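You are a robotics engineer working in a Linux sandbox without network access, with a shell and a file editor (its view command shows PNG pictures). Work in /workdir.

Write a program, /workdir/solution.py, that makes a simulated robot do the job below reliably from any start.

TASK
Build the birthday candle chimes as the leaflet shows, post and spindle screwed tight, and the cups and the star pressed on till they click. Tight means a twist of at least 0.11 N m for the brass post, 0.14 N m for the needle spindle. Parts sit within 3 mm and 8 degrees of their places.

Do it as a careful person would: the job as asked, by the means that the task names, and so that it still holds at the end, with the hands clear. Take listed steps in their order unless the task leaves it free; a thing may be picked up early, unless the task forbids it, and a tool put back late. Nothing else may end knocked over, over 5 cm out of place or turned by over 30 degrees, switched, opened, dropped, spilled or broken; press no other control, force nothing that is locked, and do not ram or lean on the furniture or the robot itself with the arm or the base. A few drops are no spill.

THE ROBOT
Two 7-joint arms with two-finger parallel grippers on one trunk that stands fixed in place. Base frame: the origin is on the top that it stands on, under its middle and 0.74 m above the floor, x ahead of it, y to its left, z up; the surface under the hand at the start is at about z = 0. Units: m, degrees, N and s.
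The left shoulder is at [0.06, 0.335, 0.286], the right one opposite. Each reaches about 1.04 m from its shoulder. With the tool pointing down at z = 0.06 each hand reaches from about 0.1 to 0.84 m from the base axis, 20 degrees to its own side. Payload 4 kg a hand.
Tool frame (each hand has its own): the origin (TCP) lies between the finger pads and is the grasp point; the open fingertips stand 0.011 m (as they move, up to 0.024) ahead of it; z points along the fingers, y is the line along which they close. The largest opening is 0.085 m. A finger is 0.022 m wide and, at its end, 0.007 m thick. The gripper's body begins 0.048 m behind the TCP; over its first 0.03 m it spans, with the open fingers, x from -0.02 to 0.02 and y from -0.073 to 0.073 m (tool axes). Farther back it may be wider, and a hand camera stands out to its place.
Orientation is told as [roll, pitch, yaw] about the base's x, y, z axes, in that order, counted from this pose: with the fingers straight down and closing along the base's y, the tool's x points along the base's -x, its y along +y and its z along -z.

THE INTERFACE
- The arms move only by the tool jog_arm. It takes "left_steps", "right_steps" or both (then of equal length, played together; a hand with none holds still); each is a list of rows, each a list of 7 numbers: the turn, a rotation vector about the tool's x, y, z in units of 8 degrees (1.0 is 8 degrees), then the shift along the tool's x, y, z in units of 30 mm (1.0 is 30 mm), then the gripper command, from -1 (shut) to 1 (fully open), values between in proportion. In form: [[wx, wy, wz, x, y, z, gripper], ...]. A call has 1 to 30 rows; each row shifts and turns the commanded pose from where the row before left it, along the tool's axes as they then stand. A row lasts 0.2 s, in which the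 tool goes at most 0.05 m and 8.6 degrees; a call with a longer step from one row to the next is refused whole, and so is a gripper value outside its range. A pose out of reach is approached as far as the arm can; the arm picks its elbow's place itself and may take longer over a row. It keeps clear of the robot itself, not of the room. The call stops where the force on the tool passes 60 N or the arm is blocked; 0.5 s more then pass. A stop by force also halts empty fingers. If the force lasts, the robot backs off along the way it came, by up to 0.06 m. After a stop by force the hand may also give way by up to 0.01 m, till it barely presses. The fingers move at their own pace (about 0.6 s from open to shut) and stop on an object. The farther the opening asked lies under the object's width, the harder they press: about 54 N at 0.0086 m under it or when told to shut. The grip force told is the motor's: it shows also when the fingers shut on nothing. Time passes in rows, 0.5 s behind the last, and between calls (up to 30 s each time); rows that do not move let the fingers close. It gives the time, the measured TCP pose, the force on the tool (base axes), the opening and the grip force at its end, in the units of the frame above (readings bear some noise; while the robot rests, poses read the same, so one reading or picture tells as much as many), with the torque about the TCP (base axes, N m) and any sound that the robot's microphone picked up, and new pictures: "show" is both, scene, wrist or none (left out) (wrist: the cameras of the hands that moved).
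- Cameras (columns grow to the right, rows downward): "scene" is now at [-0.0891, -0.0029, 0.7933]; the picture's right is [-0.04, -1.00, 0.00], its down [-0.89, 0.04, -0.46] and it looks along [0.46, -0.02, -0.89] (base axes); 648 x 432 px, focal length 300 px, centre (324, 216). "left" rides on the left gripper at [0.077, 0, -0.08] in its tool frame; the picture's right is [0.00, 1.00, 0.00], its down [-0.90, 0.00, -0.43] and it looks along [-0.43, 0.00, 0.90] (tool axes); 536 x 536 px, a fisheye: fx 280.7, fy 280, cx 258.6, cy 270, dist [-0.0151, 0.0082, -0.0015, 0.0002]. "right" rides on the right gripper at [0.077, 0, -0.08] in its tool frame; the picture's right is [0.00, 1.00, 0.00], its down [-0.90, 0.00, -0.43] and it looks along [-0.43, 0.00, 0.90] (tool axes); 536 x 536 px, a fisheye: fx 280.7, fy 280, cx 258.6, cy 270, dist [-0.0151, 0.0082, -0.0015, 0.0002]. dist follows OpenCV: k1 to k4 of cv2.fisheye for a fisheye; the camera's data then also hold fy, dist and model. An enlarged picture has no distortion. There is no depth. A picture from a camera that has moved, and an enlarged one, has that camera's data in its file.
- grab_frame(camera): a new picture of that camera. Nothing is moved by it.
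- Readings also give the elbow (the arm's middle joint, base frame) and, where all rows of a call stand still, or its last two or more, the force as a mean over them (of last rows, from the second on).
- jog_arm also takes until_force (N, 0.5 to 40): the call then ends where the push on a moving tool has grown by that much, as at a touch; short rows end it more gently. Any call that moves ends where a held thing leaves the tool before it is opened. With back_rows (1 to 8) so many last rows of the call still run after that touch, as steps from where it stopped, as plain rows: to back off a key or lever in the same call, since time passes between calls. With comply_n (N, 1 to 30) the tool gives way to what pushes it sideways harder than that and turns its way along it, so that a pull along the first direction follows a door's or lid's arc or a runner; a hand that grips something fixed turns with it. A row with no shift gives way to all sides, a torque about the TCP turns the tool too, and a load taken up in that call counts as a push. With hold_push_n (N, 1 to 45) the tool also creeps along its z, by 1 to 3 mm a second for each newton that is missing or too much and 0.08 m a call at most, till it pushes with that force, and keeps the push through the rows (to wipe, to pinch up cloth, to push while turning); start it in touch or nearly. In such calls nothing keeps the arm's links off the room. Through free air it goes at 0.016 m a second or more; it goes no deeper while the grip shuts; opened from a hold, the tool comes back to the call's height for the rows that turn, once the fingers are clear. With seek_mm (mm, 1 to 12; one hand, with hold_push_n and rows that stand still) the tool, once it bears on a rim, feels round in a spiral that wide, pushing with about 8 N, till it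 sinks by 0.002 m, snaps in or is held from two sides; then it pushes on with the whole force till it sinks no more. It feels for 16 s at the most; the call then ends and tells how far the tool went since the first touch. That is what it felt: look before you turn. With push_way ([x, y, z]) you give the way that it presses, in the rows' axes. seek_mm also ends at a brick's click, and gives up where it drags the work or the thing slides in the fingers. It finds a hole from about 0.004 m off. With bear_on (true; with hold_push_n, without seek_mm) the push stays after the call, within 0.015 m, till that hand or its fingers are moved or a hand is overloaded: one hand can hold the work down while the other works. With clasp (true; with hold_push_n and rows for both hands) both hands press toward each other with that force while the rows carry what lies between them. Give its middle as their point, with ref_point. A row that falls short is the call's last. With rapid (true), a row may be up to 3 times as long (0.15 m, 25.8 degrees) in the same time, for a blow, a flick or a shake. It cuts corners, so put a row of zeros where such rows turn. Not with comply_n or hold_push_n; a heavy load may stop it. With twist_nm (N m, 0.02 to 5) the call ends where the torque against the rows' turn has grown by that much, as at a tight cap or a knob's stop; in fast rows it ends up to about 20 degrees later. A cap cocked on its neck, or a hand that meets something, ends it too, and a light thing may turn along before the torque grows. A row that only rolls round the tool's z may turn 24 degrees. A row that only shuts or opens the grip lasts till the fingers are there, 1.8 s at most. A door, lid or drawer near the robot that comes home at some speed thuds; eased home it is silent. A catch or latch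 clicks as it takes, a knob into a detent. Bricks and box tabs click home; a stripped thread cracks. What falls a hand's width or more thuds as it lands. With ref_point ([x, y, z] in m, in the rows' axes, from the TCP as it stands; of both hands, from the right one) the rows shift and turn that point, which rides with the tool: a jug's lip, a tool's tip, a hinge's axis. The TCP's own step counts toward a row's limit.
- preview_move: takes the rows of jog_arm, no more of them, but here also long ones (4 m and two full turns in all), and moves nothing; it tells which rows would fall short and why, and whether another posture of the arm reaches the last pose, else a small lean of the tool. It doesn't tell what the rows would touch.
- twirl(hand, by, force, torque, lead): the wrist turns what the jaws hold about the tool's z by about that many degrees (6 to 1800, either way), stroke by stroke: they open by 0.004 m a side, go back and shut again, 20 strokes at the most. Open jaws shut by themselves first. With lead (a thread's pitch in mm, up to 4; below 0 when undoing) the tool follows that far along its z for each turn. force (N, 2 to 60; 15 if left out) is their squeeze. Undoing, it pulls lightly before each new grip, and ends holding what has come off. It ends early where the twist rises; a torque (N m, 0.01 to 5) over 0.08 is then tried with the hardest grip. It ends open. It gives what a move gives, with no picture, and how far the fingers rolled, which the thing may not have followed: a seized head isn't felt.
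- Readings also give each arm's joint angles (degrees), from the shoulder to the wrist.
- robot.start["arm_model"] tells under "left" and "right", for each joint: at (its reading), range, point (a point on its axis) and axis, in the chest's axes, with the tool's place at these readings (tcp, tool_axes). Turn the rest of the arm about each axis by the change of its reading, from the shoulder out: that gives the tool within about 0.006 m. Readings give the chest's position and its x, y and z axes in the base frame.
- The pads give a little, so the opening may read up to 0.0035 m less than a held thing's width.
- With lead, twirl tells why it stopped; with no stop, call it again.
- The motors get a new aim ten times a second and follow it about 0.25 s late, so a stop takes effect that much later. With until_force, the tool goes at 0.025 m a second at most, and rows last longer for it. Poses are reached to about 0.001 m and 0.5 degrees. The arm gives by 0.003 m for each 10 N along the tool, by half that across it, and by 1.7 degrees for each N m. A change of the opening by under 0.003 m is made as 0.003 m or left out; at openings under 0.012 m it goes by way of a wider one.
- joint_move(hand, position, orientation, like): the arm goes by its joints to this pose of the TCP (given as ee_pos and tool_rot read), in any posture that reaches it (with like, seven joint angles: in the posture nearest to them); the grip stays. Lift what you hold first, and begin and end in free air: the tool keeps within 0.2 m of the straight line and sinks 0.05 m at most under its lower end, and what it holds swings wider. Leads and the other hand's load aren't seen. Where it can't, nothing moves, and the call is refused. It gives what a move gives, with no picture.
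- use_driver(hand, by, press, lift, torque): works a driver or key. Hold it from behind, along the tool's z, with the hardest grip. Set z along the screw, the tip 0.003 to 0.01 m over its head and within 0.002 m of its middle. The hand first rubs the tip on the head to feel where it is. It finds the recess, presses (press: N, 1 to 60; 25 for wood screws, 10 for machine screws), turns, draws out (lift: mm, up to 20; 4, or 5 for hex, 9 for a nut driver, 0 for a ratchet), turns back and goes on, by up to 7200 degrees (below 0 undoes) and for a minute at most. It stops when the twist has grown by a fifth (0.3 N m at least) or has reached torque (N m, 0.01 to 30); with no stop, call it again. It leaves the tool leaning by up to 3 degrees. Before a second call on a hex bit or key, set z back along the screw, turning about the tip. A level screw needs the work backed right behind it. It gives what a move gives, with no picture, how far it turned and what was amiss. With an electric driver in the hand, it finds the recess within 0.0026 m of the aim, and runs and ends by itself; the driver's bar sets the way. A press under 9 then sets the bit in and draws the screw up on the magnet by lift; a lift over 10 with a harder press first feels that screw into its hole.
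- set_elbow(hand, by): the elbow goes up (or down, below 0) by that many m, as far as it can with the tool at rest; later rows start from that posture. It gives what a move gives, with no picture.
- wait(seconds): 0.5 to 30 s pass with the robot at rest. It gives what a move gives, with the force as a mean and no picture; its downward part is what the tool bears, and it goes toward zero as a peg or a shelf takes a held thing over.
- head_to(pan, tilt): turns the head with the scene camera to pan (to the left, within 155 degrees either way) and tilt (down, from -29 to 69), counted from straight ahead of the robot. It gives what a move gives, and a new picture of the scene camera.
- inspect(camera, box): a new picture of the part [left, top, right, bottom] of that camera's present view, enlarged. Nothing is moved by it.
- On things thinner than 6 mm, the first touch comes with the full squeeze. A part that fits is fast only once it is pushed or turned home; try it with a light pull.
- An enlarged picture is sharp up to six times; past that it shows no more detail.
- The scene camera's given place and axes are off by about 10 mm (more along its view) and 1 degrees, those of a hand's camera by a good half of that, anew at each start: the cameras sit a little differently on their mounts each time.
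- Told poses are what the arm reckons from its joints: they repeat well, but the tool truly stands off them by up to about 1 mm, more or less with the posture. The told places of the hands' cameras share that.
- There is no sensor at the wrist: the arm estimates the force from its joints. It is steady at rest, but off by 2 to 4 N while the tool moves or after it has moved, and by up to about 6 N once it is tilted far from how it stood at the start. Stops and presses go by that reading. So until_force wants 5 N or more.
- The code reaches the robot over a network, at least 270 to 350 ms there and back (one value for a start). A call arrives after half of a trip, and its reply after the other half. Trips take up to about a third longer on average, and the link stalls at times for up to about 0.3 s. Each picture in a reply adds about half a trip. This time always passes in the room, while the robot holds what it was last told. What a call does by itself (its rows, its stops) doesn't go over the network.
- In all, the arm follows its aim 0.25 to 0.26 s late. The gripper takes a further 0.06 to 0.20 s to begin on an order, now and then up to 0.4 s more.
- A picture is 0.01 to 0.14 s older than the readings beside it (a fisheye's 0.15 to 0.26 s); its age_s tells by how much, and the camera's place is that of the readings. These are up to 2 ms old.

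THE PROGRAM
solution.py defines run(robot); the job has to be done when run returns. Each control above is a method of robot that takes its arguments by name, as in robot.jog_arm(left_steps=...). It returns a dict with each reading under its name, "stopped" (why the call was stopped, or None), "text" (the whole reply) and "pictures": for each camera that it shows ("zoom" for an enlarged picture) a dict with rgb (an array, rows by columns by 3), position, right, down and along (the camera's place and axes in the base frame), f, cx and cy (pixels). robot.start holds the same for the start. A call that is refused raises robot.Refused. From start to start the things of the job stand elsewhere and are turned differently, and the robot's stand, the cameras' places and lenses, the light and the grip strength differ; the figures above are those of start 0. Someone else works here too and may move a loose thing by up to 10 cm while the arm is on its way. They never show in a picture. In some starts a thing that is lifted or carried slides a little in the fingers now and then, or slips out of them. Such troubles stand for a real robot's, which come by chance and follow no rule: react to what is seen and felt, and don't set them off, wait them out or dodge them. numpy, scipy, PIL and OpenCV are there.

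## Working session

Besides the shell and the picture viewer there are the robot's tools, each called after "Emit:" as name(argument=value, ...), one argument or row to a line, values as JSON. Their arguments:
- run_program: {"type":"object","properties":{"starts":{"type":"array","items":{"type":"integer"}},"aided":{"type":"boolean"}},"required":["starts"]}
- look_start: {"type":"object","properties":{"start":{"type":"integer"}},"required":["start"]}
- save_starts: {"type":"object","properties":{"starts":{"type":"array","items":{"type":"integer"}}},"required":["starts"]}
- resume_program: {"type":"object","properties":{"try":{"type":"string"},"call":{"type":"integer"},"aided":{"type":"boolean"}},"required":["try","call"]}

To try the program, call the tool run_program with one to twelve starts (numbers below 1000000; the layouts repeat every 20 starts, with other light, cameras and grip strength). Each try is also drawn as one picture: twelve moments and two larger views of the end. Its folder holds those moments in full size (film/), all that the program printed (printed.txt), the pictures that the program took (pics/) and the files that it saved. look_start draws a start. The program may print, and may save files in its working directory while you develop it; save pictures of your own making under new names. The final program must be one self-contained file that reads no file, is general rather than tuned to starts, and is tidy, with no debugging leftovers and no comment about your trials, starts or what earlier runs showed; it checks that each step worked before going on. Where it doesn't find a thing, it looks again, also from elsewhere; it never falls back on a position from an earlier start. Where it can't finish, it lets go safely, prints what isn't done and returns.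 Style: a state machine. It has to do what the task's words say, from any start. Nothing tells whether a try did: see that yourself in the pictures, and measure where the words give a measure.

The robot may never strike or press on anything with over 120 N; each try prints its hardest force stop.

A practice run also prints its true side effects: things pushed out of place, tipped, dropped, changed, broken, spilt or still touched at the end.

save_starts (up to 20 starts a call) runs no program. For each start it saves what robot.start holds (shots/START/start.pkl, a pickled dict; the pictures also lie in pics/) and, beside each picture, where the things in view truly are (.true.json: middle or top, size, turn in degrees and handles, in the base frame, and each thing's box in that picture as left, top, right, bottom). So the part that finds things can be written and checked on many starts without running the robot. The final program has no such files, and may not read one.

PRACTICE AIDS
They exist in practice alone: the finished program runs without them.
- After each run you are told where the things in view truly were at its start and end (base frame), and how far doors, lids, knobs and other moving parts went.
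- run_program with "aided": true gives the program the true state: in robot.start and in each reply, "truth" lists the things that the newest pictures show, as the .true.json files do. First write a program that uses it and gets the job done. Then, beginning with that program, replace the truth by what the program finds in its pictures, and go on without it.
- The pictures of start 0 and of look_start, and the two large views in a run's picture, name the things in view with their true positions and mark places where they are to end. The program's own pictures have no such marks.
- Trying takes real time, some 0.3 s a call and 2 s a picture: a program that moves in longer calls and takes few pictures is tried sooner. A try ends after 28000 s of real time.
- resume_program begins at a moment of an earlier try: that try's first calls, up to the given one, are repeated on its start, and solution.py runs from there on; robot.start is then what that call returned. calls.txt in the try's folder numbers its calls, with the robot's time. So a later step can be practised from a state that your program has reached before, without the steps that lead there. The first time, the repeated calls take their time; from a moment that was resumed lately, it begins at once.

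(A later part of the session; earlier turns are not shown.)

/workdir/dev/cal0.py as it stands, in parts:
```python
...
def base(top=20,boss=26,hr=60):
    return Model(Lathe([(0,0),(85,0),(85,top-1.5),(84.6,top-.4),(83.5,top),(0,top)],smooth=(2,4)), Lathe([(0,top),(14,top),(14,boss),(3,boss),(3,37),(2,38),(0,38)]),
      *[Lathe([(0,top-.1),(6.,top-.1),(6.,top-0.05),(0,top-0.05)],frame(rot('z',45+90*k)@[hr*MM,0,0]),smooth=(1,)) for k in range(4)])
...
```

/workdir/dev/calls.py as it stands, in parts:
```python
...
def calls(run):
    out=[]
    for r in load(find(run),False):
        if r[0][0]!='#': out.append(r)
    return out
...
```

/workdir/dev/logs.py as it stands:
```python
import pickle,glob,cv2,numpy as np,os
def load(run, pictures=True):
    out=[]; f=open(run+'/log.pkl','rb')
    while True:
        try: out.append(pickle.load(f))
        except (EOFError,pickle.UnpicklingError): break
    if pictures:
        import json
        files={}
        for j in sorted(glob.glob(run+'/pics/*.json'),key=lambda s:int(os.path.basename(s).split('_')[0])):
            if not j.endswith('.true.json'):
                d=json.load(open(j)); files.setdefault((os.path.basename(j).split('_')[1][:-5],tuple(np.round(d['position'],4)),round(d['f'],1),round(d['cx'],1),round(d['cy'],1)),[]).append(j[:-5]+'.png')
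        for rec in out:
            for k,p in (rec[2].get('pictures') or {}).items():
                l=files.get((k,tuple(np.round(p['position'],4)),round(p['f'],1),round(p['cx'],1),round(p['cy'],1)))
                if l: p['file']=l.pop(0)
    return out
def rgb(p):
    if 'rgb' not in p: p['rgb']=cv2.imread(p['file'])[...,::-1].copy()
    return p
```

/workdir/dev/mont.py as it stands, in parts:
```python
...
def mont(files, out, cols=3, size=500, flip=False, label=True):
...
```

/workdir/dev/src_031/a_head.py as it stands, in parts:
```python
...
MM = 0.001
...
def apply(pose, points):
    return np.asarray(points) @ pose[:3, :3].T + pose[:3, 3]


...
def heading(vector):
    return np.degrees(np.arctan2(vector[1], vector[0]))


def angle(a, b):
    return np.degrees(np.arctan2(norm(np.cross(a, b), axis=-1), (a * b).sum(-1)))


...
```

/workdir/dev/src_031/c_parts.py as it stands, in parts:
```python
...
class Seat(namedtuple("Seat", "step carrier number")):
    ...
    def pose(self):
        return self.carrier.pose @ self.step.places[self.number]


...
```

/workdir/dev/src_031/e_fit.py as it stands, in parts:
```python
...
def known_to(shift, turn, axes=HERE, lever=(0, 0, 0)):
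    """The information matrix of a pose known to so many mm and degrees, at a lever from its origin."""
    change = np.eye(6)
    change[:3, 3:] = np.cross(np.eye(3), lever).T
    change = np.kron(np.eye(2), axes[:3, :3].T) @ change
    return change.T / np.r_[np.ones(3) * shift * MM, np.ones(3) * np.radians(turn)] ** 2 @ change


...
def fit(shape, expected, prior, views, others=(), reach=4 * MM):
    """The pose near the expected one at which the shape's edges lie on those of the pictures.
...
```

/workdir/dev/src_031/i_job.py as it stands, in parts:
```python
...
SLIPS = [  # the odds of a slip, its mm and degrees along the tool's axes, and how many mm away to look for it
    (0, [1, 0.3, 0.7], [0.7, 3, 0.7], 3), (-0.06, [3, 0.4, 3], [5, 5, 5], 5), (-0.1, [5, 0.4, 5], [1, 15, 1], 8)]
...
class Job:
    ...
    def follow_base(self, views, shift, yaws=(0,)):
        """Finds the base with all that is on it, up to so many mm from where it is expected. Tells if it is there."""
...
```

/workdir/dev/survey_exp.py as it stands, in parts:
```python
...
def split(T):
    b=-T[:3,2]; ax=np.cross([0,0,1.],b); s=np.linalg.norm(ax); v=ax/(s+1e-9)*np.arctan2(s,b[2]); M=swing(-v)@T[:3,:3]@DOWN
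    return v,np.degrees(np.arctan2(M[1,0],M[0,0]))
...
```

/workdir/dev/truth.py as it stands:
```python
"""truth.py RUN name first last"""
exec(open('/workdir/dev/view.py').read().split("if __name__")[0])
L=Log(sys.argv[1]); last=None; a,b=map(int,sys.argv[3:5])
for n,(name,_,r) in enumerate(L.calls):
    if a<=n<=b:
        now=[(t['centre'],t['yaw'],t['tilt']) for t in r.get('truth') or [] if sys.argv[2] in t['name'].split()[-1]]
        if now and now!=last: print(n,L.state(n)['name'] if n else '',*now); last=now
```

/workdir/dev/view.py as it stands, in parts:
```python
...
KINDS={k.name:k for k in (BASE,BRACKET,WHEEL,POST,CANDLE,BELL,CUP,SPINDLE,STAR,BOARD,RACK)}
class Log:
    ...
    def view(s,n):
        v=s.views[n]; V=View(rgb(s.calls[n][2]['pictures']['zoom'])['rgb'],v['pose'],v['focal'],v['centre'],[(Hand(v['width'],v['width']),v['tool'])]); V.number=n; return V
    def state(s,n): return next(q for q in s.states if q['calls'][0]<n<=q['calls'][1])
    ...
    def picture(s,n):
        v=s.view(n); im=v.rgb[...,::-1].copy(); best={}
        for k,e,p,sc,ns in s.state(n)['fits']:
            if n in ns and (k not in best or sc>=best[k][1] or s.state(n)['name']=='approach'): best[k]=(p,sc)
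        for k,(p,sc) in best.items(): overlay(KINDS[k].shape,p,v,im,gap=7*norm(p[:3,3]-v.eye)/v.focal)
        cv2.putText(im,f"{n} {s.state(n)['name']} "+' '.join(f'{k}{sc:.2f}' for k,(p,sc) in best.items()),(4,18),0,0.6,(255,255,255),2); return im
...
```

```bash
cd /workdir; cat > dev/loads.py <<'E'
"""loads.py RUN...: the three slip hypotheses of every look at a load, against the truth"""
exec(open('/workdir/dev/view.py').read().split("if __name__")[0])
cases=[]
for d in sorted(sum((glob.glob(f'/workdir/runs/{a}_*') for a in sys.argv[1:]),[])):
    run=os.path.basename(d); L=Log(run)
    for s in L.states:
        if s['name']!='insert' or not s['fits']: continue
        name=s['fits'][0][0]; kind=KINDS[name]; _,e,_,_,ns=s['fits'][0]; n=ns[0]; tool=L.views[n]['tool']; v=L.view(n)
        tr=[t for k in range(n-1,n+1) for t in L.calls[k][2].get('truth') or [] if name in t['name'].split()[-1]]
        if not tr: continue
        t=min(tr[::-1],key=lambda t:norm(np.array(t['centre'])-tool[:3,3])); lever=apply(tool,0.018*Z)-e[:3,3]; H=[]
        for odds,shift,turn,reach in SLIPS:
            f=fit(kind.shape,e,known_to(shift,turn,tool,lever),[v],reach=reach*MM); H.append((f.score,f.pose))
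        cases.append(dict(run=run,n=n,name=name,e=e,H=H,tool=tool,eye=v.eye,centre=np.array(t['centre']),tilt=t['tilt']))
pickle.dump(cases,open('/tmp/loads.pkl','wb'))
E
OMP_NUM_THREADS=1 python3 dev/loads.py 029 031 &
cat > /tmp/t110.py <<'E'
exec(open('/workdir/dev/view.py').read().split("if __name__")[0])
import time
L=Log('031_start110'); ns=[n for n in L.views if 125<n<200 and L.state(n)['name'] in('review','carry')]; print(ns)
for n in ns:
    for yaws in (0,),range(-90,90,15),np.arange(-90,90,7.5),range(-90,90,6):
        job=L.job(n); a=heading(job.base.pose[:,0]); t=time.time(); ok=job.follow_base([L.view(n)],8,yaws); print(n,L.state(n)['name'],len(yaws),ok,'%.1f -> %.1f'%(a,heading(job.base.pose[:,0])),'%.1fs'%(time.time()-t))
mont([L.picture(n) for n in ns+[164]],'/tmp/v110.png',2,600)
E
OMP_NUM_THREADS=1 python3 /tmp/t110.py; wait
```

```text
[144, 161, 199]
144 review 1 True -4.1 -> 0.1 0.2s
144 review 12 True -4.1 -> 0.1 1.0s
144 review 24 True -4.1 -> -11.2 1.8s
144 review 30 True -4.1 -> -11.2 2.3s
161 carry 1 True 0.1 -> 0.4 0.1s
161 carry 12 True 0.1 -> -11.2 1.0s
161 carry 24 True 0.1 -> -11.2 1.9s
161 carry 30 True 0.1 -> -11.2 2.5s
199 review 1 True 0.4 -> 0.4 0.1s
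199 review 12 True 0.4 -> -11.2 0.9s
199 review 24 True 0.4 -> -11.2 1.9s
199 review 30 True 0.4 -> -11.2 2.5s
```

View /tmp/v110.png

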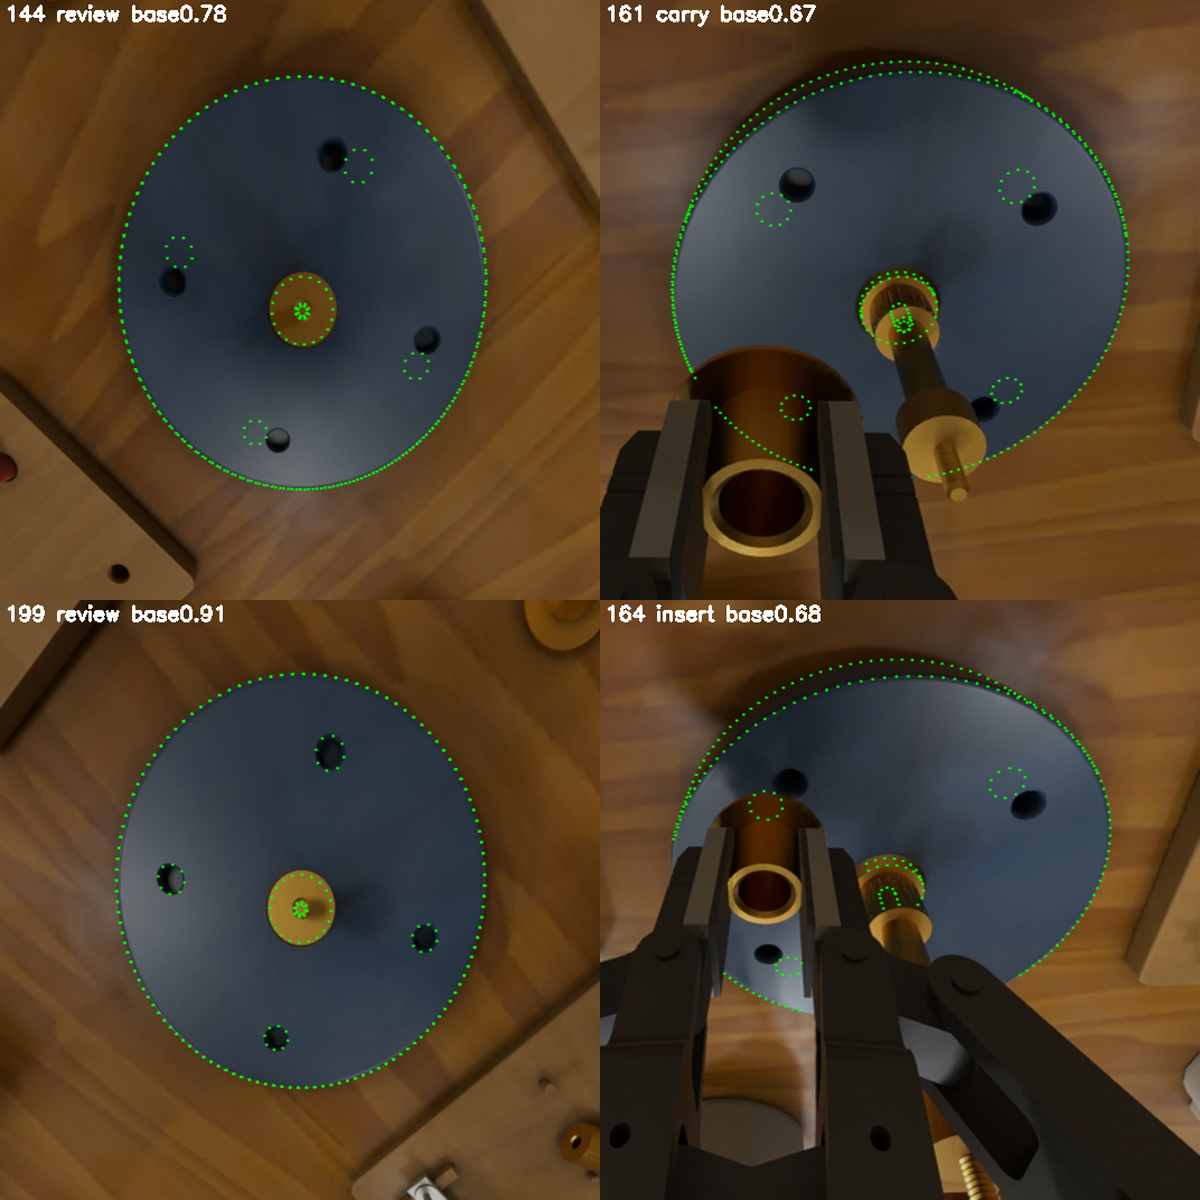

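```bash
cd /workdir; cat > /tmp/tl.py <<'E'
exec(open('/workdir/dev/view.py').read().split("if __name__")[0])
C=pickle.load(open('/tmp/loads.pkl','rb'))
for name in dict.fromkeys(c['name'] for c in C):
    D=[c for c in C if c['name']==name]; k=KINDS[name]
    err=lambda c,p:(apply(p,k.shape.middle)-c['centre'])*1e3
    out=name+' %d'%len(D)
    for lab,f in [('grasp',lambda c:c['e'])]+[('h%d'%i,lambda c,i=i:c['H'][i][1]) for i in range(3)]+[('rule%.2f'%o,lambda c,o=o:max(zip([0,-o,-o-0.04],c['H']),key=lambda x:x[0]+x[1][0])[1][1]) for o in (0.06,0.1)]:
        E=np.array([err(c,f(c)) for c in D]); out+=' | %s xy %.1f/%.1f z %.1f/%.1f'%(lab,np.median(norm(E[:,:2],axis=1)),norm(E[:,:2],axis=1).max(),np.median(E[:,2]),abs(E[:,2]).max())
    print(out)
    for c in D:
        s=[h[0] for h in c['H']]
        if max(s[1:])>s[0]+0.04: print('    ',c['run'],c['n'],np.round(s,2),'grasp',np.round(err(c,c['e']),1),*[np.round(err(c,h[1]),1) for h in c['H']],'tilt',c['tilt'],[round(angle(h[1][:3,2],Z)) for h in c['H']])
E
OMP_NUM_THREADS=1 python3 /tmp/tl.py
```

```text
post 24 | grasp xy 0.6/1.2 z 0.1/1.7 | h0 xy 0.6/1.3 z 0.7/2.0 | h1 xy 0.7/1.4 z 1.4/2.3 | h2 xy 0.7/1.4 z 1.5/2.3 | rule0.06 xy 0.6/1.3 z 0.7/2.0 | rule0.10 xy 0.6/1.3 z 0.7/2.0
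cup 97 | grasp xy 0.7/2.3 z 0.3/7.9 | h0 xy 0.7/2.3 z 0.8/7.9 | h1 xy 0.8/2.5 z 1.2/2.4 | h2 xy 0.8/2.6 z 1.2/2.3 | rule0.06 xy 0.7/2.3 z 0.8/3.8 | rule0.10 xy 0.7/2.3 z 0.8/3.8
     029_start87 296 [0.09 0.8  0.8 ] grasp [ 0.  -0.   7.9] [-0.  -0.1  7.9] [-0.2 -1.1  1.1] [-0.1 -1.   1. ] tilt 0 [0, 0, 0]
candle 96 | grasp xy 0.7/1.9 z -3.5/12.6 | h0 xy 0.9/2.0 z -3.1/12.9 | h1 xy 0.7/1.8 z -2.5/13.7 | h2 xy 0.7/1.9 z -2.4/10.3 | rule0.06 xy 0.9/2.0 z -3.1/12.9 | rule0.10 xy 0.9/2.0 z -3.1/12.9
bracket 24 | grasp xy 0.5/1.5 z -0.3/1.1 | h0 xy 0.6/1.6 z 0.7/1.4 | h1 xy 0.9/1.9 z 1.6/2.4 | h2 xy 0.9/2.0 z 1.6/5.1 | rule0.06 xy 0.6/1.6 z 0.7/1.7 | rule0.10 xy 0.6/1.6 z 0.7/1.7
     031_start95 440 [0.32 0.69 0.32] grasp [ 0.1 -0.4  0.4] [0.2 0.3 0.6] [0.3 0.8 1.7] [0.3 0.7 1.1] tilt 1 [1, 1, 1]
spindle 24 | grasp xy 0.6/2.4 z 0.3/2.8 | h0 xy 1.3/2.7 z 0.5/1.2 | h1 xy 2.0/9.7 z 0.7/3.0 | h2 xy 2.0/12.7 z 0.7/3.9 | rule0.06 xy 1.3/4.0 z 0.6/2.3 | rule0.10 xy 1.3/2.7 z 0.5/1.2
     029_start80 476 [0.74 0.79 0.76] grasp [-0.5  1.9 -1. ] [-0.9  0.3 -0.8] [-0.9  0.2 -0.5] [-1.3  0.1 -0.6] tilt 3 [3, 3, 3]
     029_start82 509 [0.74 0.8  0.82] grasp [0.6 0.3 0.6] [ 0.3 -0.2  0.5] [ 8.8  4.  -0.6] [11.6  5.3 -0.3] tilt 1 [1, 4, 8]
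     031_start104 455 [0.61 0.68 0.66] grasp [-0.6  1.2 -0.1] [0.1 1.8 0.2] [ 3.2  2.4 -0.6] [5.2 6.1 0.3] tilt 1 [1, 2, 7]
     031_start92 464 [0.74 0.78 0.79] grasp [0.3 0.8 0.4] [1.9 1.4 1.2] [2.3 1.6 2.7] [2.4 1.6 2.7] tilt 1 [2, 2, 2]
     031_start96 478 [0.74 0.8  0.78] grasp [ 0.  -0.5 -0.7] [ 2.2 -1.6 -0. ] [ 2.5 -1.7  2.3] [ 2.8 -1.9  3.9] tilt 0 [3, 2, 2]
bell 45 | grasp xy 0.8/2.0 z -0.0/1.5 | h0 xy 0.7/2.0 z 0.4/1.9 | h1 xy 0.8/2.5 z 0.7/2.3 | h2 xy 0.9/2.6 z 0.7/2.3 | rule0.06 xy 0.7/2.0 z 0.4/2.0 | rule0.10 xy 0.7/2.0 z 0.4/2.0
     029_start83 617 [0.7  0.76 0.73] grasp [0.1 0.9 0.8] [-0.1  0.7  0.3] [ 0.2  0.6 -0.1] [-0.1  0.6 -0.2] tilt 1 [1, 3, 2]
     029_start84 586 [0.57 0.69 0.69] grasp [0.3 0.1 0.7] [-0.2  0.9  0.8] [0.8 0.3 2. ] [0.7 0.3 2. ] tilt 7 [0, 5, 4]
     029_start88 611 [0.69 0.77 0.73] grasp [0.1 0.2 1.5] [ 0.3 -0.1  1.4] [ 0.2 -0.3  0.7] [ 0.5 -0.2  0.4] tilt 6 [2, 6, 10]
     031_start85 559 [0.71 0.75 0.71] grasp [ 0.   0.7 -0. ] [0.  0.3 0.3] [0.3 0.5 0.3] [0.  0.4 0.4] tilt 2 [1, 3, 1]
     031_start92 573 [0.61 0.67 0.67] grasp [-0.1  0.  -0.1] [-0.5  0.1  0.1] [ 0.2 -0.3  1.8] [ 0.2 -0.4  1.8] tilt 4 [1, 2, 2]
wheel 22 | grasp xy 0.6/1.8 z 0.6/4.1 | h0 xy 0.6/1.5 z 0.5/2.9 | h1 xy 0.5/1.1 z 0.7/1.8 | h2 xy 0.5/1.1 z 0.7/1.7 | rule0.06 xy 0.6/1.5 z 0.5/2.9 | rule0.10 xy 0.6/1.5 z 0.5/2.9
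star 19 | grasp xy 0.7/2.1 z 0.1/1.7 | h0 xy 0.7/2.9 z 0.5/1.4 | h1 xy 0.7/2.1 z 0.7/1.5 | h2 xy 0.7/5.2 z 0.7/3.9 | rule0.06 xy 0.5/1.8 z 0.5/1.3 | rule0.10 xy 0.5/1.8 z 0.5/1.3
     029_start83 697 [0.21 0.88 0.23] grasp [0.8 1.8 0.7] [2.3 1.7 0.6] [ 0.7 -0.7  0.2] [3.7 1.2 3.9] tilt 12 [3, 12, 4]
     029_start85 703 [0.3  0.84 0.41] grasp [-1.4 -1.5 -1.1] [-1.7 -1.4 -0.8] [ 0.1 -0.4  1.3] [-0.3 -0.6  0.8] tilt 9 [1, 8, 2]
     029_start86 794 [0.31 0.77 0.66] grasp [ 1.  -0.9 -1.2] [ 0.2 -1.2 -1.4] [ 0.1 -0.   1.1] [-0.4 -0.2  0.3] tilt 6 [1, 6, 4]
     029_start87 713 [0.27 0.82 0.27] grasp [-2.1  0.1  0.7] [-1.9  1.6  0.8] [0.2 0.4 0.2] [-1.9  4.9  0.2] tilt 11 [4, 11, 5]
```

```bash
cd /workdir; diff dev/src_029/i_job.py dev/src/i_job.py | sed -n '/centre/,$p' | head -50; grep -n "screw" runs/029_start85/trace.txt runs/029_start80/trace.txt| cut -c1-120; python3 dev/truth.py 029_start85 base 0 700; cat dev/ed.py
```

```text
>     def centre(self):
>         """Takes the held part to stand midway between the pads. Gives how many mm along the tool's y that moves it."""
>         across = self.arm.pose[:3, 1] * [1, 1, 0]
>         aside = (self.arm.pose - self.part.pose)[:3, 3] @ across
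>         self.shift_assembly(HERE, frame(aside * across))
>         return aside / MM
> 
483c505,506
<                 arm.jog([arm.row(shift=(0, 0, 1))] + arm.rolls(STROKE + np.degrees(1 / hold.width)))
---
>                 arm.jog([arm.row(shift=(0, self.centre(), 1))] + arm.rolls(STROKE + np.degrees(1 / hold.width)))
>                 self.centre()
runs/029_start85/trace.txt:12:  168 #95  r screw    post     cpu 0.4 pos0.85 -> TIGHTEN
runs/029_start85/trace.txt:112:  878 #517 l screw    spindle  cpu 0.5 spi0.78 -> TIGHTEN
runs/029_start80/trace.txt:12:  164 #92  r screw    post     cpu 0.4 pos0.75 -> TIGHTEN
runs/029_start80/trace.txt:104:  862 #484 l screw    spindle  cpu 0.5 spi0.75 -> TIGHTEN
runs/029_start80/trace.txt:109: 1005 #542 l screw    spindle  cpu 0.0  -> TIGHTEN
0  ([0.253, 0.047, 0.019], -178.0, 0)
109 screw ([0.253, 0.046, 0.019], -178.0, 0)
256 press ([0.253, 0.046, 0.019], -179.0, 0)
526 screw ([0.252, 0.047, 0.019], -179.0, 0)
541 screw ([0.252, 0.048, 0.02], -180.0, 0)
542 screw ([0.252, 0.048, 0.019], -180.0, 0)
546 screw ([0.256, 0.048, 0.019], 177.0, 0)
551 screw ([0.249, 0.05, 0.02], 164.0, 0)
552 screw ([0.249, 0.05, 0.019], 164.0, 0)
556 screw ([0.255, 0.043, 0.019], 151.0, 0)
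561 screw ([0.25, 0.051, 0.019], 142.0, 0)
562 screw ([0.249, 0.051, 0.019], 142.0, 0)
580 tighten ([0.25, 0.051, 0.019], 142.0, 0)
def sub(f,a,b):
    f='/workdir/dev/src/'+f if '/' not in f else f
    s=open(f).read(); assert s.count(a)==1,(f,a[:60],s.count(a)); open(f,'w').write(s.replace(a,b))
```

```bash
cd /workdir; python3 dev/calls.py 029_start85 518 565 | cut -c1-170; python3 dev/truth.py 029_start85 spindle 518 565 | cut -c1-100; python3 - <<'E'
exec(open('/workdir/dev/view.py').read().split("if __name__")[0])
L=Log('029_start85')
for n in 525,526,530,531: print(n,L.calls[n][2]['left_joint angles'],L.calls[n][2]['left_ft_torque'])
E
```

```text
518 jog_arm l 1r d=[0.0 0.0 0.0] w=[0.0 0.0 0.0] g20.8  t879 p=[295.3 71.8 157.5] r=[0.6 59.1 30.2] F=[-1.5 3.3 3.0] Tz=0.4 w20.4/0
519 preview l 9r d=[119.0 2.8 36.0] w=[-13.7 -56.9 27.7] g20.8 every row is in reach
520 jog_arm l 15r d=[121.0 2.0 35.9] w=[-13.7 -56.9 27.7] g20.8  t884 p=[252.8 48.6 215.2] r=[-0.1 0.0 1.8] F=[0.8 0.9 2.0] Tz=0.2 w20.4/0
521 inspect l 
522 jog_arm l 15r d=[-0.9 -2.3 35.7] w=[-0.1 -0.0 -0.3] g20.8 {until_force: 8} t888 p=[254.4 46.1 178.9] r=[0.0 0.0 2.3] F=[0.6 -0.4 3.2] Tz=0.19 w20.4/0
523 jog_arm l 11r d=[0.0 0.0 0.0] w=[0.0 0.0 -251.3] g20.8  t892 p=[253.8 46.0 179.3] r=[0.1 -0.2 -106.2] F=[-0.6 2.1 0.2] Tz=0.28 w20.4/0
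524 jog_arm l 1r d=[0.3 -0.2 -0.2] w=[0.1 0.2 0.0] g20.8  t893 p=[254.2 45.9 179.4] r=[-0.2 0.2 -106.5] F=[-0.2 1.2 -1.3] Tz=0.08 w20.4/0
525 jog_arm l 1r d=[0.0 0.0 0.0] w=[0.0 0.0 0.0] g0.0  t895 p=[253.2 46.6 179.3] r=[-0.3 0.2 -106.5] F=[-2.3 0.6 0.3] Tz=0.04 w6.0/38
526 jog_arm l 13r d=[0.0 0.0 1.0] w=[0.0 0.0 279.9] g0.0  t899 p=[253.5 45.5 177.7] r=[-0.1 -0.1 -26.5] F=[-1.5 -1.3 0.0] Tz=0.13 w6.0/39
527 jog_arm l 1r d=[0.0 0.0 0.0] w=[0.0 0.0 0.0] g20.8  t901 p=[253.8 45.6 177.7] r=[-0.2 -0.1 -26.4] F=[1.1 -0.4 0.6] Tz=0.06 w20.8/0
528 jog_arm l 10r d=[0.0 0.0 0.0] w=[0.0 0.0 -228.1] g20.8  t904 p=[254.4 46.4 178.1] r=[-0.2 0.0 -157.7] F=[0.0 0.2 -1.1] Tz=0.12 w20.8/0
529 jog_arm l 1r d=[-0.6 -0.2 -0.6] w=[-0.2 -0.0 -0.0] g20.8  t906 p=[253.2 46.5 178.1] r=[-0.3 0.0 -158.0] F=[0.8 1.1 0.4] Tz=0.03 w20.8/0
530 jog_arm l 1r d=[0.0 0.0 0.0] w=[0.0 0.0 0.0] g0.0  t907 p=[253.0 46.8 178.9] r=[-0.3 0.0 -158.0] F=[-1.0 2.9 1.6] Tz=0.07 w6.0/38
531 jog_arm l 13r d=[0.0 0.0 1.0] w=[0.0 0.0 279.9] g0.0  t911 p=[252.5 46.0 177.5] r=[-0.1 -0.3 -78.2] F=[-2.6 -1.0 1.1] Tz=0.25 w6.0/38
532 jog_arm l 1r d=[0.0 0.0 0.0] w=[0.0 0.0 0.0] g20.8  t913 p=[252.5 46.0 177.5] r=[-0.1 -0.3 -78.6] F=[1.4 1.7 -0.1] Tz=0.22 w20.8/0
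533 jog_arm l 12r d=[0.0 0.0 0.0] w=[0.0 0.0 -269.9] g20.8  t918 p=[253.4 46.7 177.4] r=[0.0 0.4 -168.1] F=[0.3 0.5 2.7] Tz=0.15 w20.8/0
534 jog_arm l 1r d=[0.3 0.4 -0.6] w=[-0.0 -0.4 0.0] g20.8  t919 p=[253.7 46.7 177.7] r=[-0.1 -0.1 -168.2] F=[0.6 1.5 0.6] Tz=0.13 w20.8/0
535 jog_arm l 1r d=[0.0 0.0 0.0] w=[0.0 0.0 0.0] g0.0  t920 p=[253.4 47.5 178.5] r=[-0.2 -0.1 -168.1] F=[-0.7 5.4 1.8] Tz=0.19 w6.0/38
536 jog_arm l 13r d=[0.0 0.0 1.0] w=[0.0 0.0 279.9] g0.0  t925 p=[252.8 46.5 176.9] r=[-0.4 0.0 -88.2] F=[-5.4 4.8 1.3] Tz=0.2 w6.0/38
537 jog_arm l 1r d=[0.0 0.0 0.0] w=[0.0 0.0 0.0] g20.8  t927 p=[253.0 46.5 176.9] r=[-0.3 -0.1 -88.4] F=[0.9 1.2 0.8] Tz=0.0 w20.8/0
538 jog_arm l 12r d=[0.0 0.0 0.0] w=[0.0 0.0 -278.3] g20.8  t931 p=[253.5 45.5 177.3] r=[0.3 0.0 -169.4] F=[0.3 0.5 1.8] Tz=0.18 w20.8/0
539 jog_arm l 1r d=[0.4 -0.8 0.0] w=[0.3 0.0 -0.0] g20.8  t932 p=[253.4 46.8 176.9] r=[-0.3 -0.1 -169.7] F=[0.7 0.2 1.5] Tz=0.1 w20.8/0
540 jog_arm l 1r d=[0.0 0.0 0.0] w=[0.0 0.0 0.0] g0.0  t933 p=[253.4 47.8 176.6] r=[-0.4 -0.1 -169.6] F=[0.3 3.9 0.1] Tz=0.16 w6.0/38
541 jog_arm l 13r d=[0.0 0.0 1.0] w=[0.0 0.0 279.9] g0.0  t938 p=[253.9 47.1 175.7] r=[-0.5 0.1 -89.7] F=[-5.1 3.1 0.7] Tz=0.37 w6.0/39
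542 jog_arm l 1r d=[0.0 0.0 0.0] w=[0.0 0.0 0.0] g20.8  t940 p=[253.0 47.3 175.3] r=[-0.2 0.0 -89.5] F=[-0.9 2.0 0.5] Tz=0.37 w20.8/0
543 jog_arm l 12r d=[0.0 0.0 0.0] w=[0.0 0.0 -278.8] g20.8  t944 p=[253.4 46.7 176.2] r=[-0.1 -0.2 -170.8] F=[0.2 0.6 -0.4] Tz=0.25 w20.8/0
544 jog_arm l 1r d=[0.3 0.4 -0.3] w=[-0.1 0.2 0.0] g20.8  t945 p=[253.6 47.2 176.1] r=[-0.2 -0.3 -170.5] F=[-0.1 1.8 1.3] Tz=0.15 w20.8/0
545 jog_arm l 1r d=[0.0 0.0 0.0] w=[0.0 0.0 0.0] g0.0  t946 p=[254.6 48.3 175.8] r=[-0.4 -0.3 -170.5] F=[1.4 5.3 2.0] Tz=0.08 w6.0/38
546 jog_arm l 13r d=[0.0 0.0 1.0] w=[0.0 0.0 279.9] g0.0  t950 p=[256.3 48.6 174.3] r=[0.1 0.2 -90.4] F=[2.2 6.4 1.2] Tz=0.18 w6.0/38
547 jog_arm l 1r d=[0.0 0.0 0.0] w=[0.0 0.0 0.0] g20.8  t952 p=[256.6 48.8 174.5] r=[0.1 -0.1 -90.9] F=[0.9 1.1 -0.7] Tz=0.13 w20.8/0
548 jog_arm l 12r d=[0.0 0.0 0.0] w=[0.0 0.0 -280.4] g20.8  t957 p=[254.1 46.4 175.4] r=[0.0 0.0 -170.3] F=[1.0 2.2 0.4] Tz=0.2 w20.8/0
549 jog_arm l 1r d=[-0.4 -0.0 -0.4] w=[0.0 0.0 0.0] g20.8  t958 p=[254.2 46.7 175.4] r=[-0.1 -0.1 -170.4] F=[1.0 2.2 0.5] Tz=0.2 w20.8/0
550 jog_arm l 1r d=[0.0 0.0 0.0] w=[0.0 0.0 0.0] g0.0  t960 p=[254.3 47.8 175.4] r=[-0.3 -0.1 -169.8] F=[-1.0 4.5 0.7] Tz=0.38 w6.0/38
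551 jog_arm l 13r d=[0.0 0.0 1.0] w=[0.0 0.0 279.9] g0.0  t964 p=[250.8 46.6 174.5] r=[-0.7 0.2 -89.9] F=[-9.2 -0.7 1.0] Tz=0.09 w6.0/38
552 jog_arm l 1r d=[0.0 0.0 0.0] w=[0.0 0.0 0.0] g20.8  t966 p=[249.5 46.3 173.8] r=[-0.3 0.2 -90.0] F=[0.9 -1.4 4.4] Tz=0.14 w20.8/0
553 jog_arm l 12r d=[0.0 0.0 0.0] w=[0.0 0.0 -278.7] g20.8  t970 p=[254.1 46.8 175.1] r=[-0.1 0.1 -171.3] F=[-0.5 0.3 0.2] Tz=0.15 w20.8/0
554 jog_arm l 1r d=[-0.4 0.4 0.1] w=[-0.1 -0.1 0.0] g20.8  t971 p=[253.1 46.4 175.0] r=[-0.2 0.0 -171.6] F=[0.4 -0.5 -0.2] Tz=0.15 w20.8/0
555 jog_arm l 1r d=[0.0 0.0 0.0] w=[0.0 0.0 0.0] g0.0  t973 p=[252.5 50.6 174.5] r=[-0.6 -0.1 -171.1] F=[-0.6 10.1 2.2] Tz=0.06 w6.0/38
556 jog_arm l 13r d=[0.0 0.0 1.0] w=[0.0 0.0 279.9] g0.0  t977 p=[255.4 45.3 173.0] r=[0.1 0.0 -91.1] F=[2.4 -0.8 1.2] Tz=0.09 w6.0/38
557 jog_arm l 1r d=[0.0 0.0 0.0] w=[0.0 0.0 0.0] g20.8  t979 p=[255.4 45.2 173.0] r=[0.1 0.1 -91.1] F=[-1.2 2.4 1.1] Tz=0.08 w20.8/0
558 jog_arm l 12r d=[0.0 0.0 0.0] w=[0.0 0.0 -280.4] g20.8  t983 p=[253.9 45.6 173.4] r=[0.1 0.0 -170.6] F=[-1.3 2.5 0.7] Tz=0.22 w20.8/0
559 jog_arm l 1r d=[-0.0 -0.8 -0.9] w=[0.1 -0.0 0.0] g20.8  t984 p=[253.6 47.1 174.7] r=[0.1 -0.1 -170.7] F=[0.7 1.3 1.6] Tz=0.2 w20.8/0
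560 jog_arm l 1r d=[0.0 0.0 0.0] w=[0.0 0.0 0.0] g0.0  t986 p=[254.1 44.2 174.4] r=[0.1 0.0 -170.9] F=[1.2 -4.0 2.1] Tz=0.06 w6.0/38
561 jog_arm l 13r d=[0.0 0.0 1.0] w=[0.0 0.0 279.9] g0.0  t990 p=[250.6 48.9 173.8] r=[-0.4 0.4 -90.7] F=[-8.4 5.5 3.4] Tz=0.24 w6.0/38
562 jog_arm l 1r d=[0.0 0.0 0.0] w=[0.0 0.0 0.0] g20.8  t992 p=[250.0 49.3 173.4] r=[-0.2 0.4 -90.8] F=[2.3 0.6 3.0] Tz=0.18 w20.8/0
563 jog_arm l 4r d=[-0.0 -0.0 -60.0] w=[0.0 0.0 -0.0] g20.8  t994 p=[253.6 47.2 234.1] r=[-0.2 0.3 -90.7] F=[1.9 0.7 -0.4] Tz=0.04 w20.8/0
564 jog_arm l 1r d=[1.6 -3.4 0.7] w=[-0.0 0.1 0.1] g20.8  t995 p=[249.7 48.5 233.0] r=[-0.2 0.4 -90.8] F=[2.3 0.8 0.0] Tz=0.1 w20.8/0
565 jog_arm l 1r d=[0.0 0.0 0.0] w=[0.0 0.0 0.0] g31.0  t997 p=[250.0 48.5 233.1] r=[-0.3 0.4 -90.8] F=[2.4 0.8 0.0] Tz=0.1 w30.8/0
518 screw ([0.253, 0.046, 0.164], 49.0, 0)
526 screw ([0.253, 0.047, 0.163], 131.0, 0)
527 screw ([0.252, 0.047, 0.163], 131.0, 0)
530 screw ([0.252, 0.046, 0.163], 131.0, 0)
531 screw ([0.252, 0.047, 0.163], -149.0, 0)
536 screw ([0.252, 0.047, 0.162], -68.0, 0)
541 screw ([0.253, 0.048, 0.162], 13.0, 1)
542 screw ([0.252, 0.048, 0.161], 13.0, 0)
545 screw ([0.252, 0.047, 0.161], 13.0, 0)
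546 screw ([0.256, 0.048, 0.16], 99.0, 0)
547 screw ([0.256, 0.048, 0.16], 98.0, 0)
551 screw ([0.25, 0.05, 0.16], 180.0, 1)
552 screw ([0.249, 0.05, 0.159], 180.0, 0)
555 screw ([0.249, 0.05, 0.16], 180.0, 0)
556 screw ([0.255, 0.043, 0.159], -99.0, 0)
561 screw ([0.25, 0.051, 0.158], 27.0, 0)
562 screw ([0.249, 0.051, 0.158], 27.0, 0)
525 [113.1, 43.0, 93.2, 117.7, -45.4, 72.4, -75.0] [-0.34, 0.13, 0.04]
526 [3.1, 50.2, -91.7, 114.7, 52.5, 75.5, 93.0] [-0.49, 0.3, 0.13]
530 [109.7, 28.6, 75.8, 117.7, -32.4, 59.4, -39.8] [-0.31, 0.04, 0.07]
531 [5.6, 62.6, -103.2, 115.1, 59.9, 89.1, 134.5] [-0.5, 0.2, 0.25]
```

```bash
cd /workdir; grep -l twirl -r dev --include=*.py | head; for f in $(grep -l twirl runs/*/calls.txt); do echo $f $(grep -c twirl $f); done | head -20; f=$(grep -l twirl runs/*/calls.txt | tail -1); grep -B1 twirl $f | cut -c1-260 | head -30
```

```text
runs/008_start0/calls.txt 4
runs/009_start0/calls.txt 9
runs/010_start0/calls.txt 3
runs/011_start0/calls.txt 3
runs/012_start0/calls.txt 3
runs/013_start0/calls.txt 8
runs/014_start0/calls.txt 8
runs/015_start0/calls.txt 8
runs/016_start0/calls.txt 8
runs/017_start0/calls.txt 8
runs/024_start36/calls.txt 1
247 381.1 s jog_arm
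248 392.9 s twirl
```

```bash
cd /workdir; grep -B1 twirl runs/017_start0/calls.txt; grep -n -i -A8 "twirl" runs/017_start0/solution.py | head -60; grep -i -B2 -A6 "roll\|twirl" runs/017_start0/printed.txt | cut -c1-260 | head -70
```

```text
13 23.3 s inspect
14 87.6 s twirl
15 88.0 s inspect
16 101.6 s twirl
17 114.2 s twirl
--
137 312.3 s jog_arm
138 384.4 s twirl
--
140 385.5 s inspect
141 442.0 s twirl
142 442.4 s inspect
143 505.3 s twirl
144 505.7 s inspect
145 567.5 s twirl
146 567.9 s inspect
147 631.6 s twirl
```

```bash
cd /workdir; grep -B1 twirl runs/009_start0/calls.txt;  grep -i "roll\|twirl" runs/009_start0/printed.txt runs/024_start36/printed.txt runs/008_start0/printed.txt| cut -c1-360 | head -30; cat dev/build.py dev/harness.py
```

```text
13 23.3 s inspect
14 87.6 s twirl
15 88.0 s inspect
16 101.6 s twirl
17 113.4 s twirl
--
19 114.4 s inspect
20 126.4 s twirl
21 126.9 s inspect
22 139.2 s twirl
23 139.6 s inspect
24 153.8 s twirl
25 154.2 s inspect
26 180.2 s twirl
27 180.6 s inspect
28 198.3 s twirl
29 198.8 s inspect
30 214.5 s twirl
runs/009_start0/printed.txt:twirl 0.2 113.4 [0.2164, 0.0498, 0.1052] [0.0, 0.2, 149.1] F [-0.1, 0.9, -1.0] T [-0.08, -0.07, -0.02] w 0.0324 0.0 fingers rolled: 2.0 | strokes: 2 | stopped: the twist at the wrist rose to the torque asked for
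runs/009_start0/printed.txt:twirl 0.25 126.4 [0.2163, 0.0498, 0.1052] [0.0, 0.2, 138.6] F [1.0, 2.2, -2.3] T [-0.32, 0.09, -0.07] w 0.0324 0.3 fingers rolled: 2.0 | strokes: 2 | stopped: the twist at the wrist rose to the torque asked for
runs/009_start0/printed.txt:twirl 0.3 139.2 [0.216, 0.0501, 0.1051] [-0.1, 0.1, 129.2] F [-0.8, 2.5, -1.5] T [-0.38, -0.13, 0.1] w 0.0324 0.1 fingers rolled: 2.0 | strokes: 2 | stopped: the twist at the wrist rose to the torque asked for
runs/009_start0/printed.txt:twirl 0.4 153.8 [0.2162, 0.05, 0.1052] [-0.1, 0.1, 91.7] F [-0.7, 3.4, -1.3] T [-0.47, -0.13, -0.01] w 0.0324 0.0 fingers rolled: 32.0 | strokes: 2 | stopped: the twist at the wrist rose to the torque asked for
runs/009_start0/printed.txt:twirl 0.5 180.2 [0.2163, 0.0503, 0.1051] [-0.1, 0.1, 91.8] F [-0.5, 1.7, -0.8] T [-0.29, -0.13, -0.05] w 0.0324 0.0 fingers rolled: 120.0 | strokes: 3
runs/009_start0/printed.txt:twirl 0.7 198.3 [0.2162, 0.0497, 0.105] [-0.1, -0.1, 92.1] F [1.0, 1.0, -0.8] T [-0.08, 0.02, 0.01] w 0.0324 0.1 fingers rolled: 120.0 | strokes: 2
runs/009_start0/printed.txt:twirl 1.0 214.5 [0.2163, 0.0491, 0.105] [0.0, -0.2, 92.5] F [1.4, 0.8, -1.9] T [-0.16, 0.13, -0.01] w 0.0324 0.0 fingers rolled: 120.0 | strokes: 2
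runs/024_start36/printed.txt:['fingers rolled: 2.0', 'strokes: 2', 'stopped: the twist at the wrist rose to the torque asked for'] [post -163 base 91]
runs/008_start0/printed.txt:twirl 87.6 [0.2165, 0.0499, 0.1057] [-0.1, 0.2, 139.6] F [-0.1, 0.9, -1.4] T [-0.27, 0.01, -0.04] w 0.0324 0.1 fingers rolled: 1030.0 | strokes: 6
runs/008_start0/printed.txt:twirl 101.6 [0.2164, 0.05, 0.1054] [0.0, 0.3, 157.7] F [1.1, 0.6, -1.3] T [-0.21, 0.11, -0.04] w 0.0324 0.1 fingers rolled: 32.0 | strokes: 2 | stopped: the twist at the wrist rose to the torque asked for
runs/008_start0/printed.txt:twirl 113.8 [0.2163, 0.05, 0.1054] [0.0, 0.3, 154.9] F [1.6, 0.7, -1.2] T [-0.03, 0.14, 0.01] w 0.0324 0.0 fingers rolled: 1.0 | strokes: 2 | stopped: the twist at the wrist rose to the torque asked for
runs/008_start0/printed.txt:twirl 126.1 [0.2161, 0.0501, 0.1054] [-0.1, 0.3, 152.1] F [-0.5, 1.6, -2.9] T [-0.33, -0.06, 0.01] w 0.0324 0.0 fingers rolled: 1.0 | strokes: 2 | stopped: the twist at the wrist rose to the torque asked for
runs/008_start0/printed.txt:fingers rolled: 1.0
"""build.py [dev TROUBLES UNTIL [RUN STATE_INDEX]]"""
import sys,glob,pickle,zlib,base64; sys.path.insert(0,'/workdir/dev')
src=''.join(open(f).read() for f in sorted(glob.glob('/workdir/dev/src/*.py')))
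a=sys.argv[1:]
if a:
    resume=None
    if len(a)>3:
        from logs import load
        S=[r[2] for r in load(glob.glob(f'/workdir/runs/{a[3]}*')[0],False) if r[0]=='#state']
        k=max(i for i,s in enumerate(S) if s['calls'][1]<=int(a[4])); snap=S[k]['snap']; snap['cards']=[s['snap']['cards'] for s in S[:k+1] if s['snap']['cards'] is not None][-1]
        nxt=a[5] if len(a)>5 else S[k]['result'].split('.')[1] if S[k]['result'].startswith('State') else 'RECOVER'
        resume=base64.b64encode(zlib.compress(pickle.dumps((snap,nxt)))).decode(); print('resume after',S[k]['name'],S[k]['calls'],'->',nxt)
    src+=open('/workdir/dev/harness.py').read()+f'_TROUBLES, _UNTIL, _RESUME, _DROPS = {a[1]}, {a[2]}, {resume!r}, {__import__("os").environ.get("DROPS",0)}\n'
open('/workdir/solution.py','w').write(src); compile(src,'solution.py','exec'); print(len(src.splitlines()),'lines')


# ---- development harness ----
import pickle as _pickle, time as _time, base64 as _b64, zlib as _zlib, traceback as _tb
_KINDS = {k.name: k for k in (BASE, BRACKET, WHEEL, POST, CANDLE, BELL, CUP, SPINDLE, STAR, BOARD, RACK)}
class _Stop(BaseException): pass
class Recorder:
    def __init__(self, robot):
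        self._robot, self.start, self.Refused = robot, robot.start, robot.Refused
        self._file = open('log.pkl', 'wb'); self.time, self.calls = robot.start.get('time', 0), 0; self._note('start', {}, robot.start)
    def _note(self, name, args, reply):
        slim = dict(reply)
        if slim.get('pictures'):
            slim['pictures'] = {k: {a: b for a, b in p.items() if a != 'rgb'} for k, p in slim['pictures'].items()}
        _pickle.dump((name, args, slim, _time.time(), _time.process_time()), self._file); self._file.flush()
    def __getattr__(self, name):
        def call(**args):
            self.calls += 1
            try:
                reply = getattr(self._robot, name)(**args)
            except self.Refused as refusal:
                self._note(name, args, {'refused': str(refusal)}); raise
            self.time = reply.get('time', self.time)
            self._note(name, args, reply)
            return reply
        return call
def _snap(job):
    ix = lambda t: job.things.index(t) if t in job.things else None
    seat = lambda s: s and (STEPS.index(s.step), ix(s.carrier), s.number)
    return dict(things=[(t.kind.name, t.pose.copy(), seat(t.seat), t.fast, t.moves) for t in job.things], part=ix(job.part), seat=seat(job.seat),
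                arm=job.arms.index(job.arm), cards=np.float32(job.cards) if len(job.cards) != getattr(job, '_n', -1) else None, surveys=job.surveys,
                chosen=job.chosen and (job.chosen.cost, (job.chosen.grip.width, job.chosen.grip.squeeze, job.chosen.grip.low, job.chosen.grip.high), job.chosen.grasp, job.chosen.place), lay=job.lay,
                arms=[dict(camera=a.camera, opening=a.opening, held=a.held, load=ix(a.load), calibrated=a.calibrated, pose=a.pose) for a in job.arms])
def _restore(job, s):
    job.things = [Thing(_KINDS[k], p, None, f, n) for k, p, _, f, n in s['things']]
    seat = lambda q: q and Seat(STEPS[q[0]], job.things[q[1]], q[2])
    for t, q in zip(job.things, s['things']): t.seat = seat(q[2])
    get = lambda i: None if i is None else job.things[i]
    job.base, job.part, job.seat, job.arm, job.cards, job.surveys, job.lay = job.things[0], get(s['part']), seat(s['seat']), job.arms[s['arm']], s['cards'], s['surveys'], s['lay']
    if s['chosen']: job.chosen = Plan(s['chosen'][0], job.arm, Grip(*s['chosen'][1]), *s['chosen'][2:])
    for a, q in zip(job.arms, s['arms']): a.camera, a.opening, a.held, a.load, a.calibrated = q['camera'], q['opening'], q['held'], get(q['load']), q['calibrated']
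def run(robot):
    resume = _RESUME and _pickle.loads(_zlib.decompress(_b64.b64decode(_RESUME)))
    if resume:
        robot.start = dict(robot.wait(seconds=0.5)); robot.start['pictures'] = {h: robot.grab_frame(camera=h)['pictures'][h] for h in ('left', 'right')}
    rec = Recorder(robot); job = Job(rec); trace = open('trace.txt', 'w'); G = globals(); fit0, look0 = fit, Arm.look; scores = []; count = [0]
    names = {k.shape: n for n, k in _KINDS.items()}
    def fit1(shape, expected, prior, views, others=(), reach=4 * MM):
        found = fit0(shape, expected, prior, views, others, reach)
        scores.append((names.get(shape, 'base'), expected, found.pose, found.score, [getattr(v, 'number', None) for v in views]))
        return found
    def look1(arm, spot, span):
        view = look0(arm, spot, span); view.number = rec.calls
        rec._note('#view', {}, dict(number=view.number, pose=view.pose, focal=view.focal, centre=view.centre, tool=arm.pose, width=arm.width)); return view
    G['fit'], Arm.look = fit1, look1
    rng = np.random.default_rng(int(robot.start['pictures']['left']['rgb'].sum())); now = ['']; carries = [0]; jog0 = Arm.jog
    victims = set(rng.choice(17, _DROPS, replace=False).tolist())
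    def jog1(arm, rows, **options):
        if arm.load and now[0] == 'carry' and len(rows) > 4 and carries[0] - 1 in victims:
            victims.discard(carries[0] - 1); jog0(arm, rows[:rng.integers(1, len(rows) + 1)])
            print('DROP', arm.load.kind.name, 'at', np.round(arm.load.middle * 1e3), 'call', rec.calls, file=trace, flush=True)
            rec.jog_arm(**{f'{arm.side}_steps': [arm.row(opening=min(85, arm.width + 25))]})
            return jog0(arm, [arm.row()])
        return jog0(arm, rows, **options)
    Arm.jog = jog1
    for st in State:
        name = st.name.lower()
        if hasattr(job, name):
            def f(name=name, g=getattr(job, name)):
                t0, c0, p0, result = rec.time, rec.calls, _time.process_time(), None; scores.clear(); now[0] = name; carries[0] += name == 'carry'
                if name != 'finish' and (count[0] >= _TROUBLES or rec.time > _UNTIL): raise _Stop
                try:
                    result = g(); return result
                except (Trouble, rec.Refused) as e:
                    count[0] += 1; result = f'TROUBLE {e}'; raise
                finally:
                    rec._note('#state', {}, dict(name=name, result=str(result), snap=_snap(job), fits=list(scores), calls=(c0, rec.calls))); job._n = len(job.cards)
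                    shown = ' '.join(f'{s[0][:3]}{s[3]:.2f}' for s in scores[-7:])
                    cost = f'cost {job.chosen.cost:.1f}{"*" * (job.chosen.place is None)}' if name == 'plan' and job.chosen else ''
                    print(f'{t0:5.0f} #{c0:<4d}{job.arm.side[0]} {name:9s}{job.part.kind.name if job.part else "":8s} cpu{_time.process_time() - p0:4.1f} {cost}{shown} -> {str(result).replace("State.", "")}', file=trace, flush=True)
            setattr(job, name, f)
    if resume:
        _restore(job, resume[0]); first, real = resume[1], job.calibrate
        def begin():
            job.calibrate = real; return State[first]
        job.calibrate = begin
    try: job.run()
    except _Stop: print('dev stop')
    except Exception: print(_tb.format_exc()[-700:])
    print(f'end {rec.time:.0f}s', ' '.join(f'{s.kind.name[:3]}{len(job.in_place(s))}' for s in STEPS))
```

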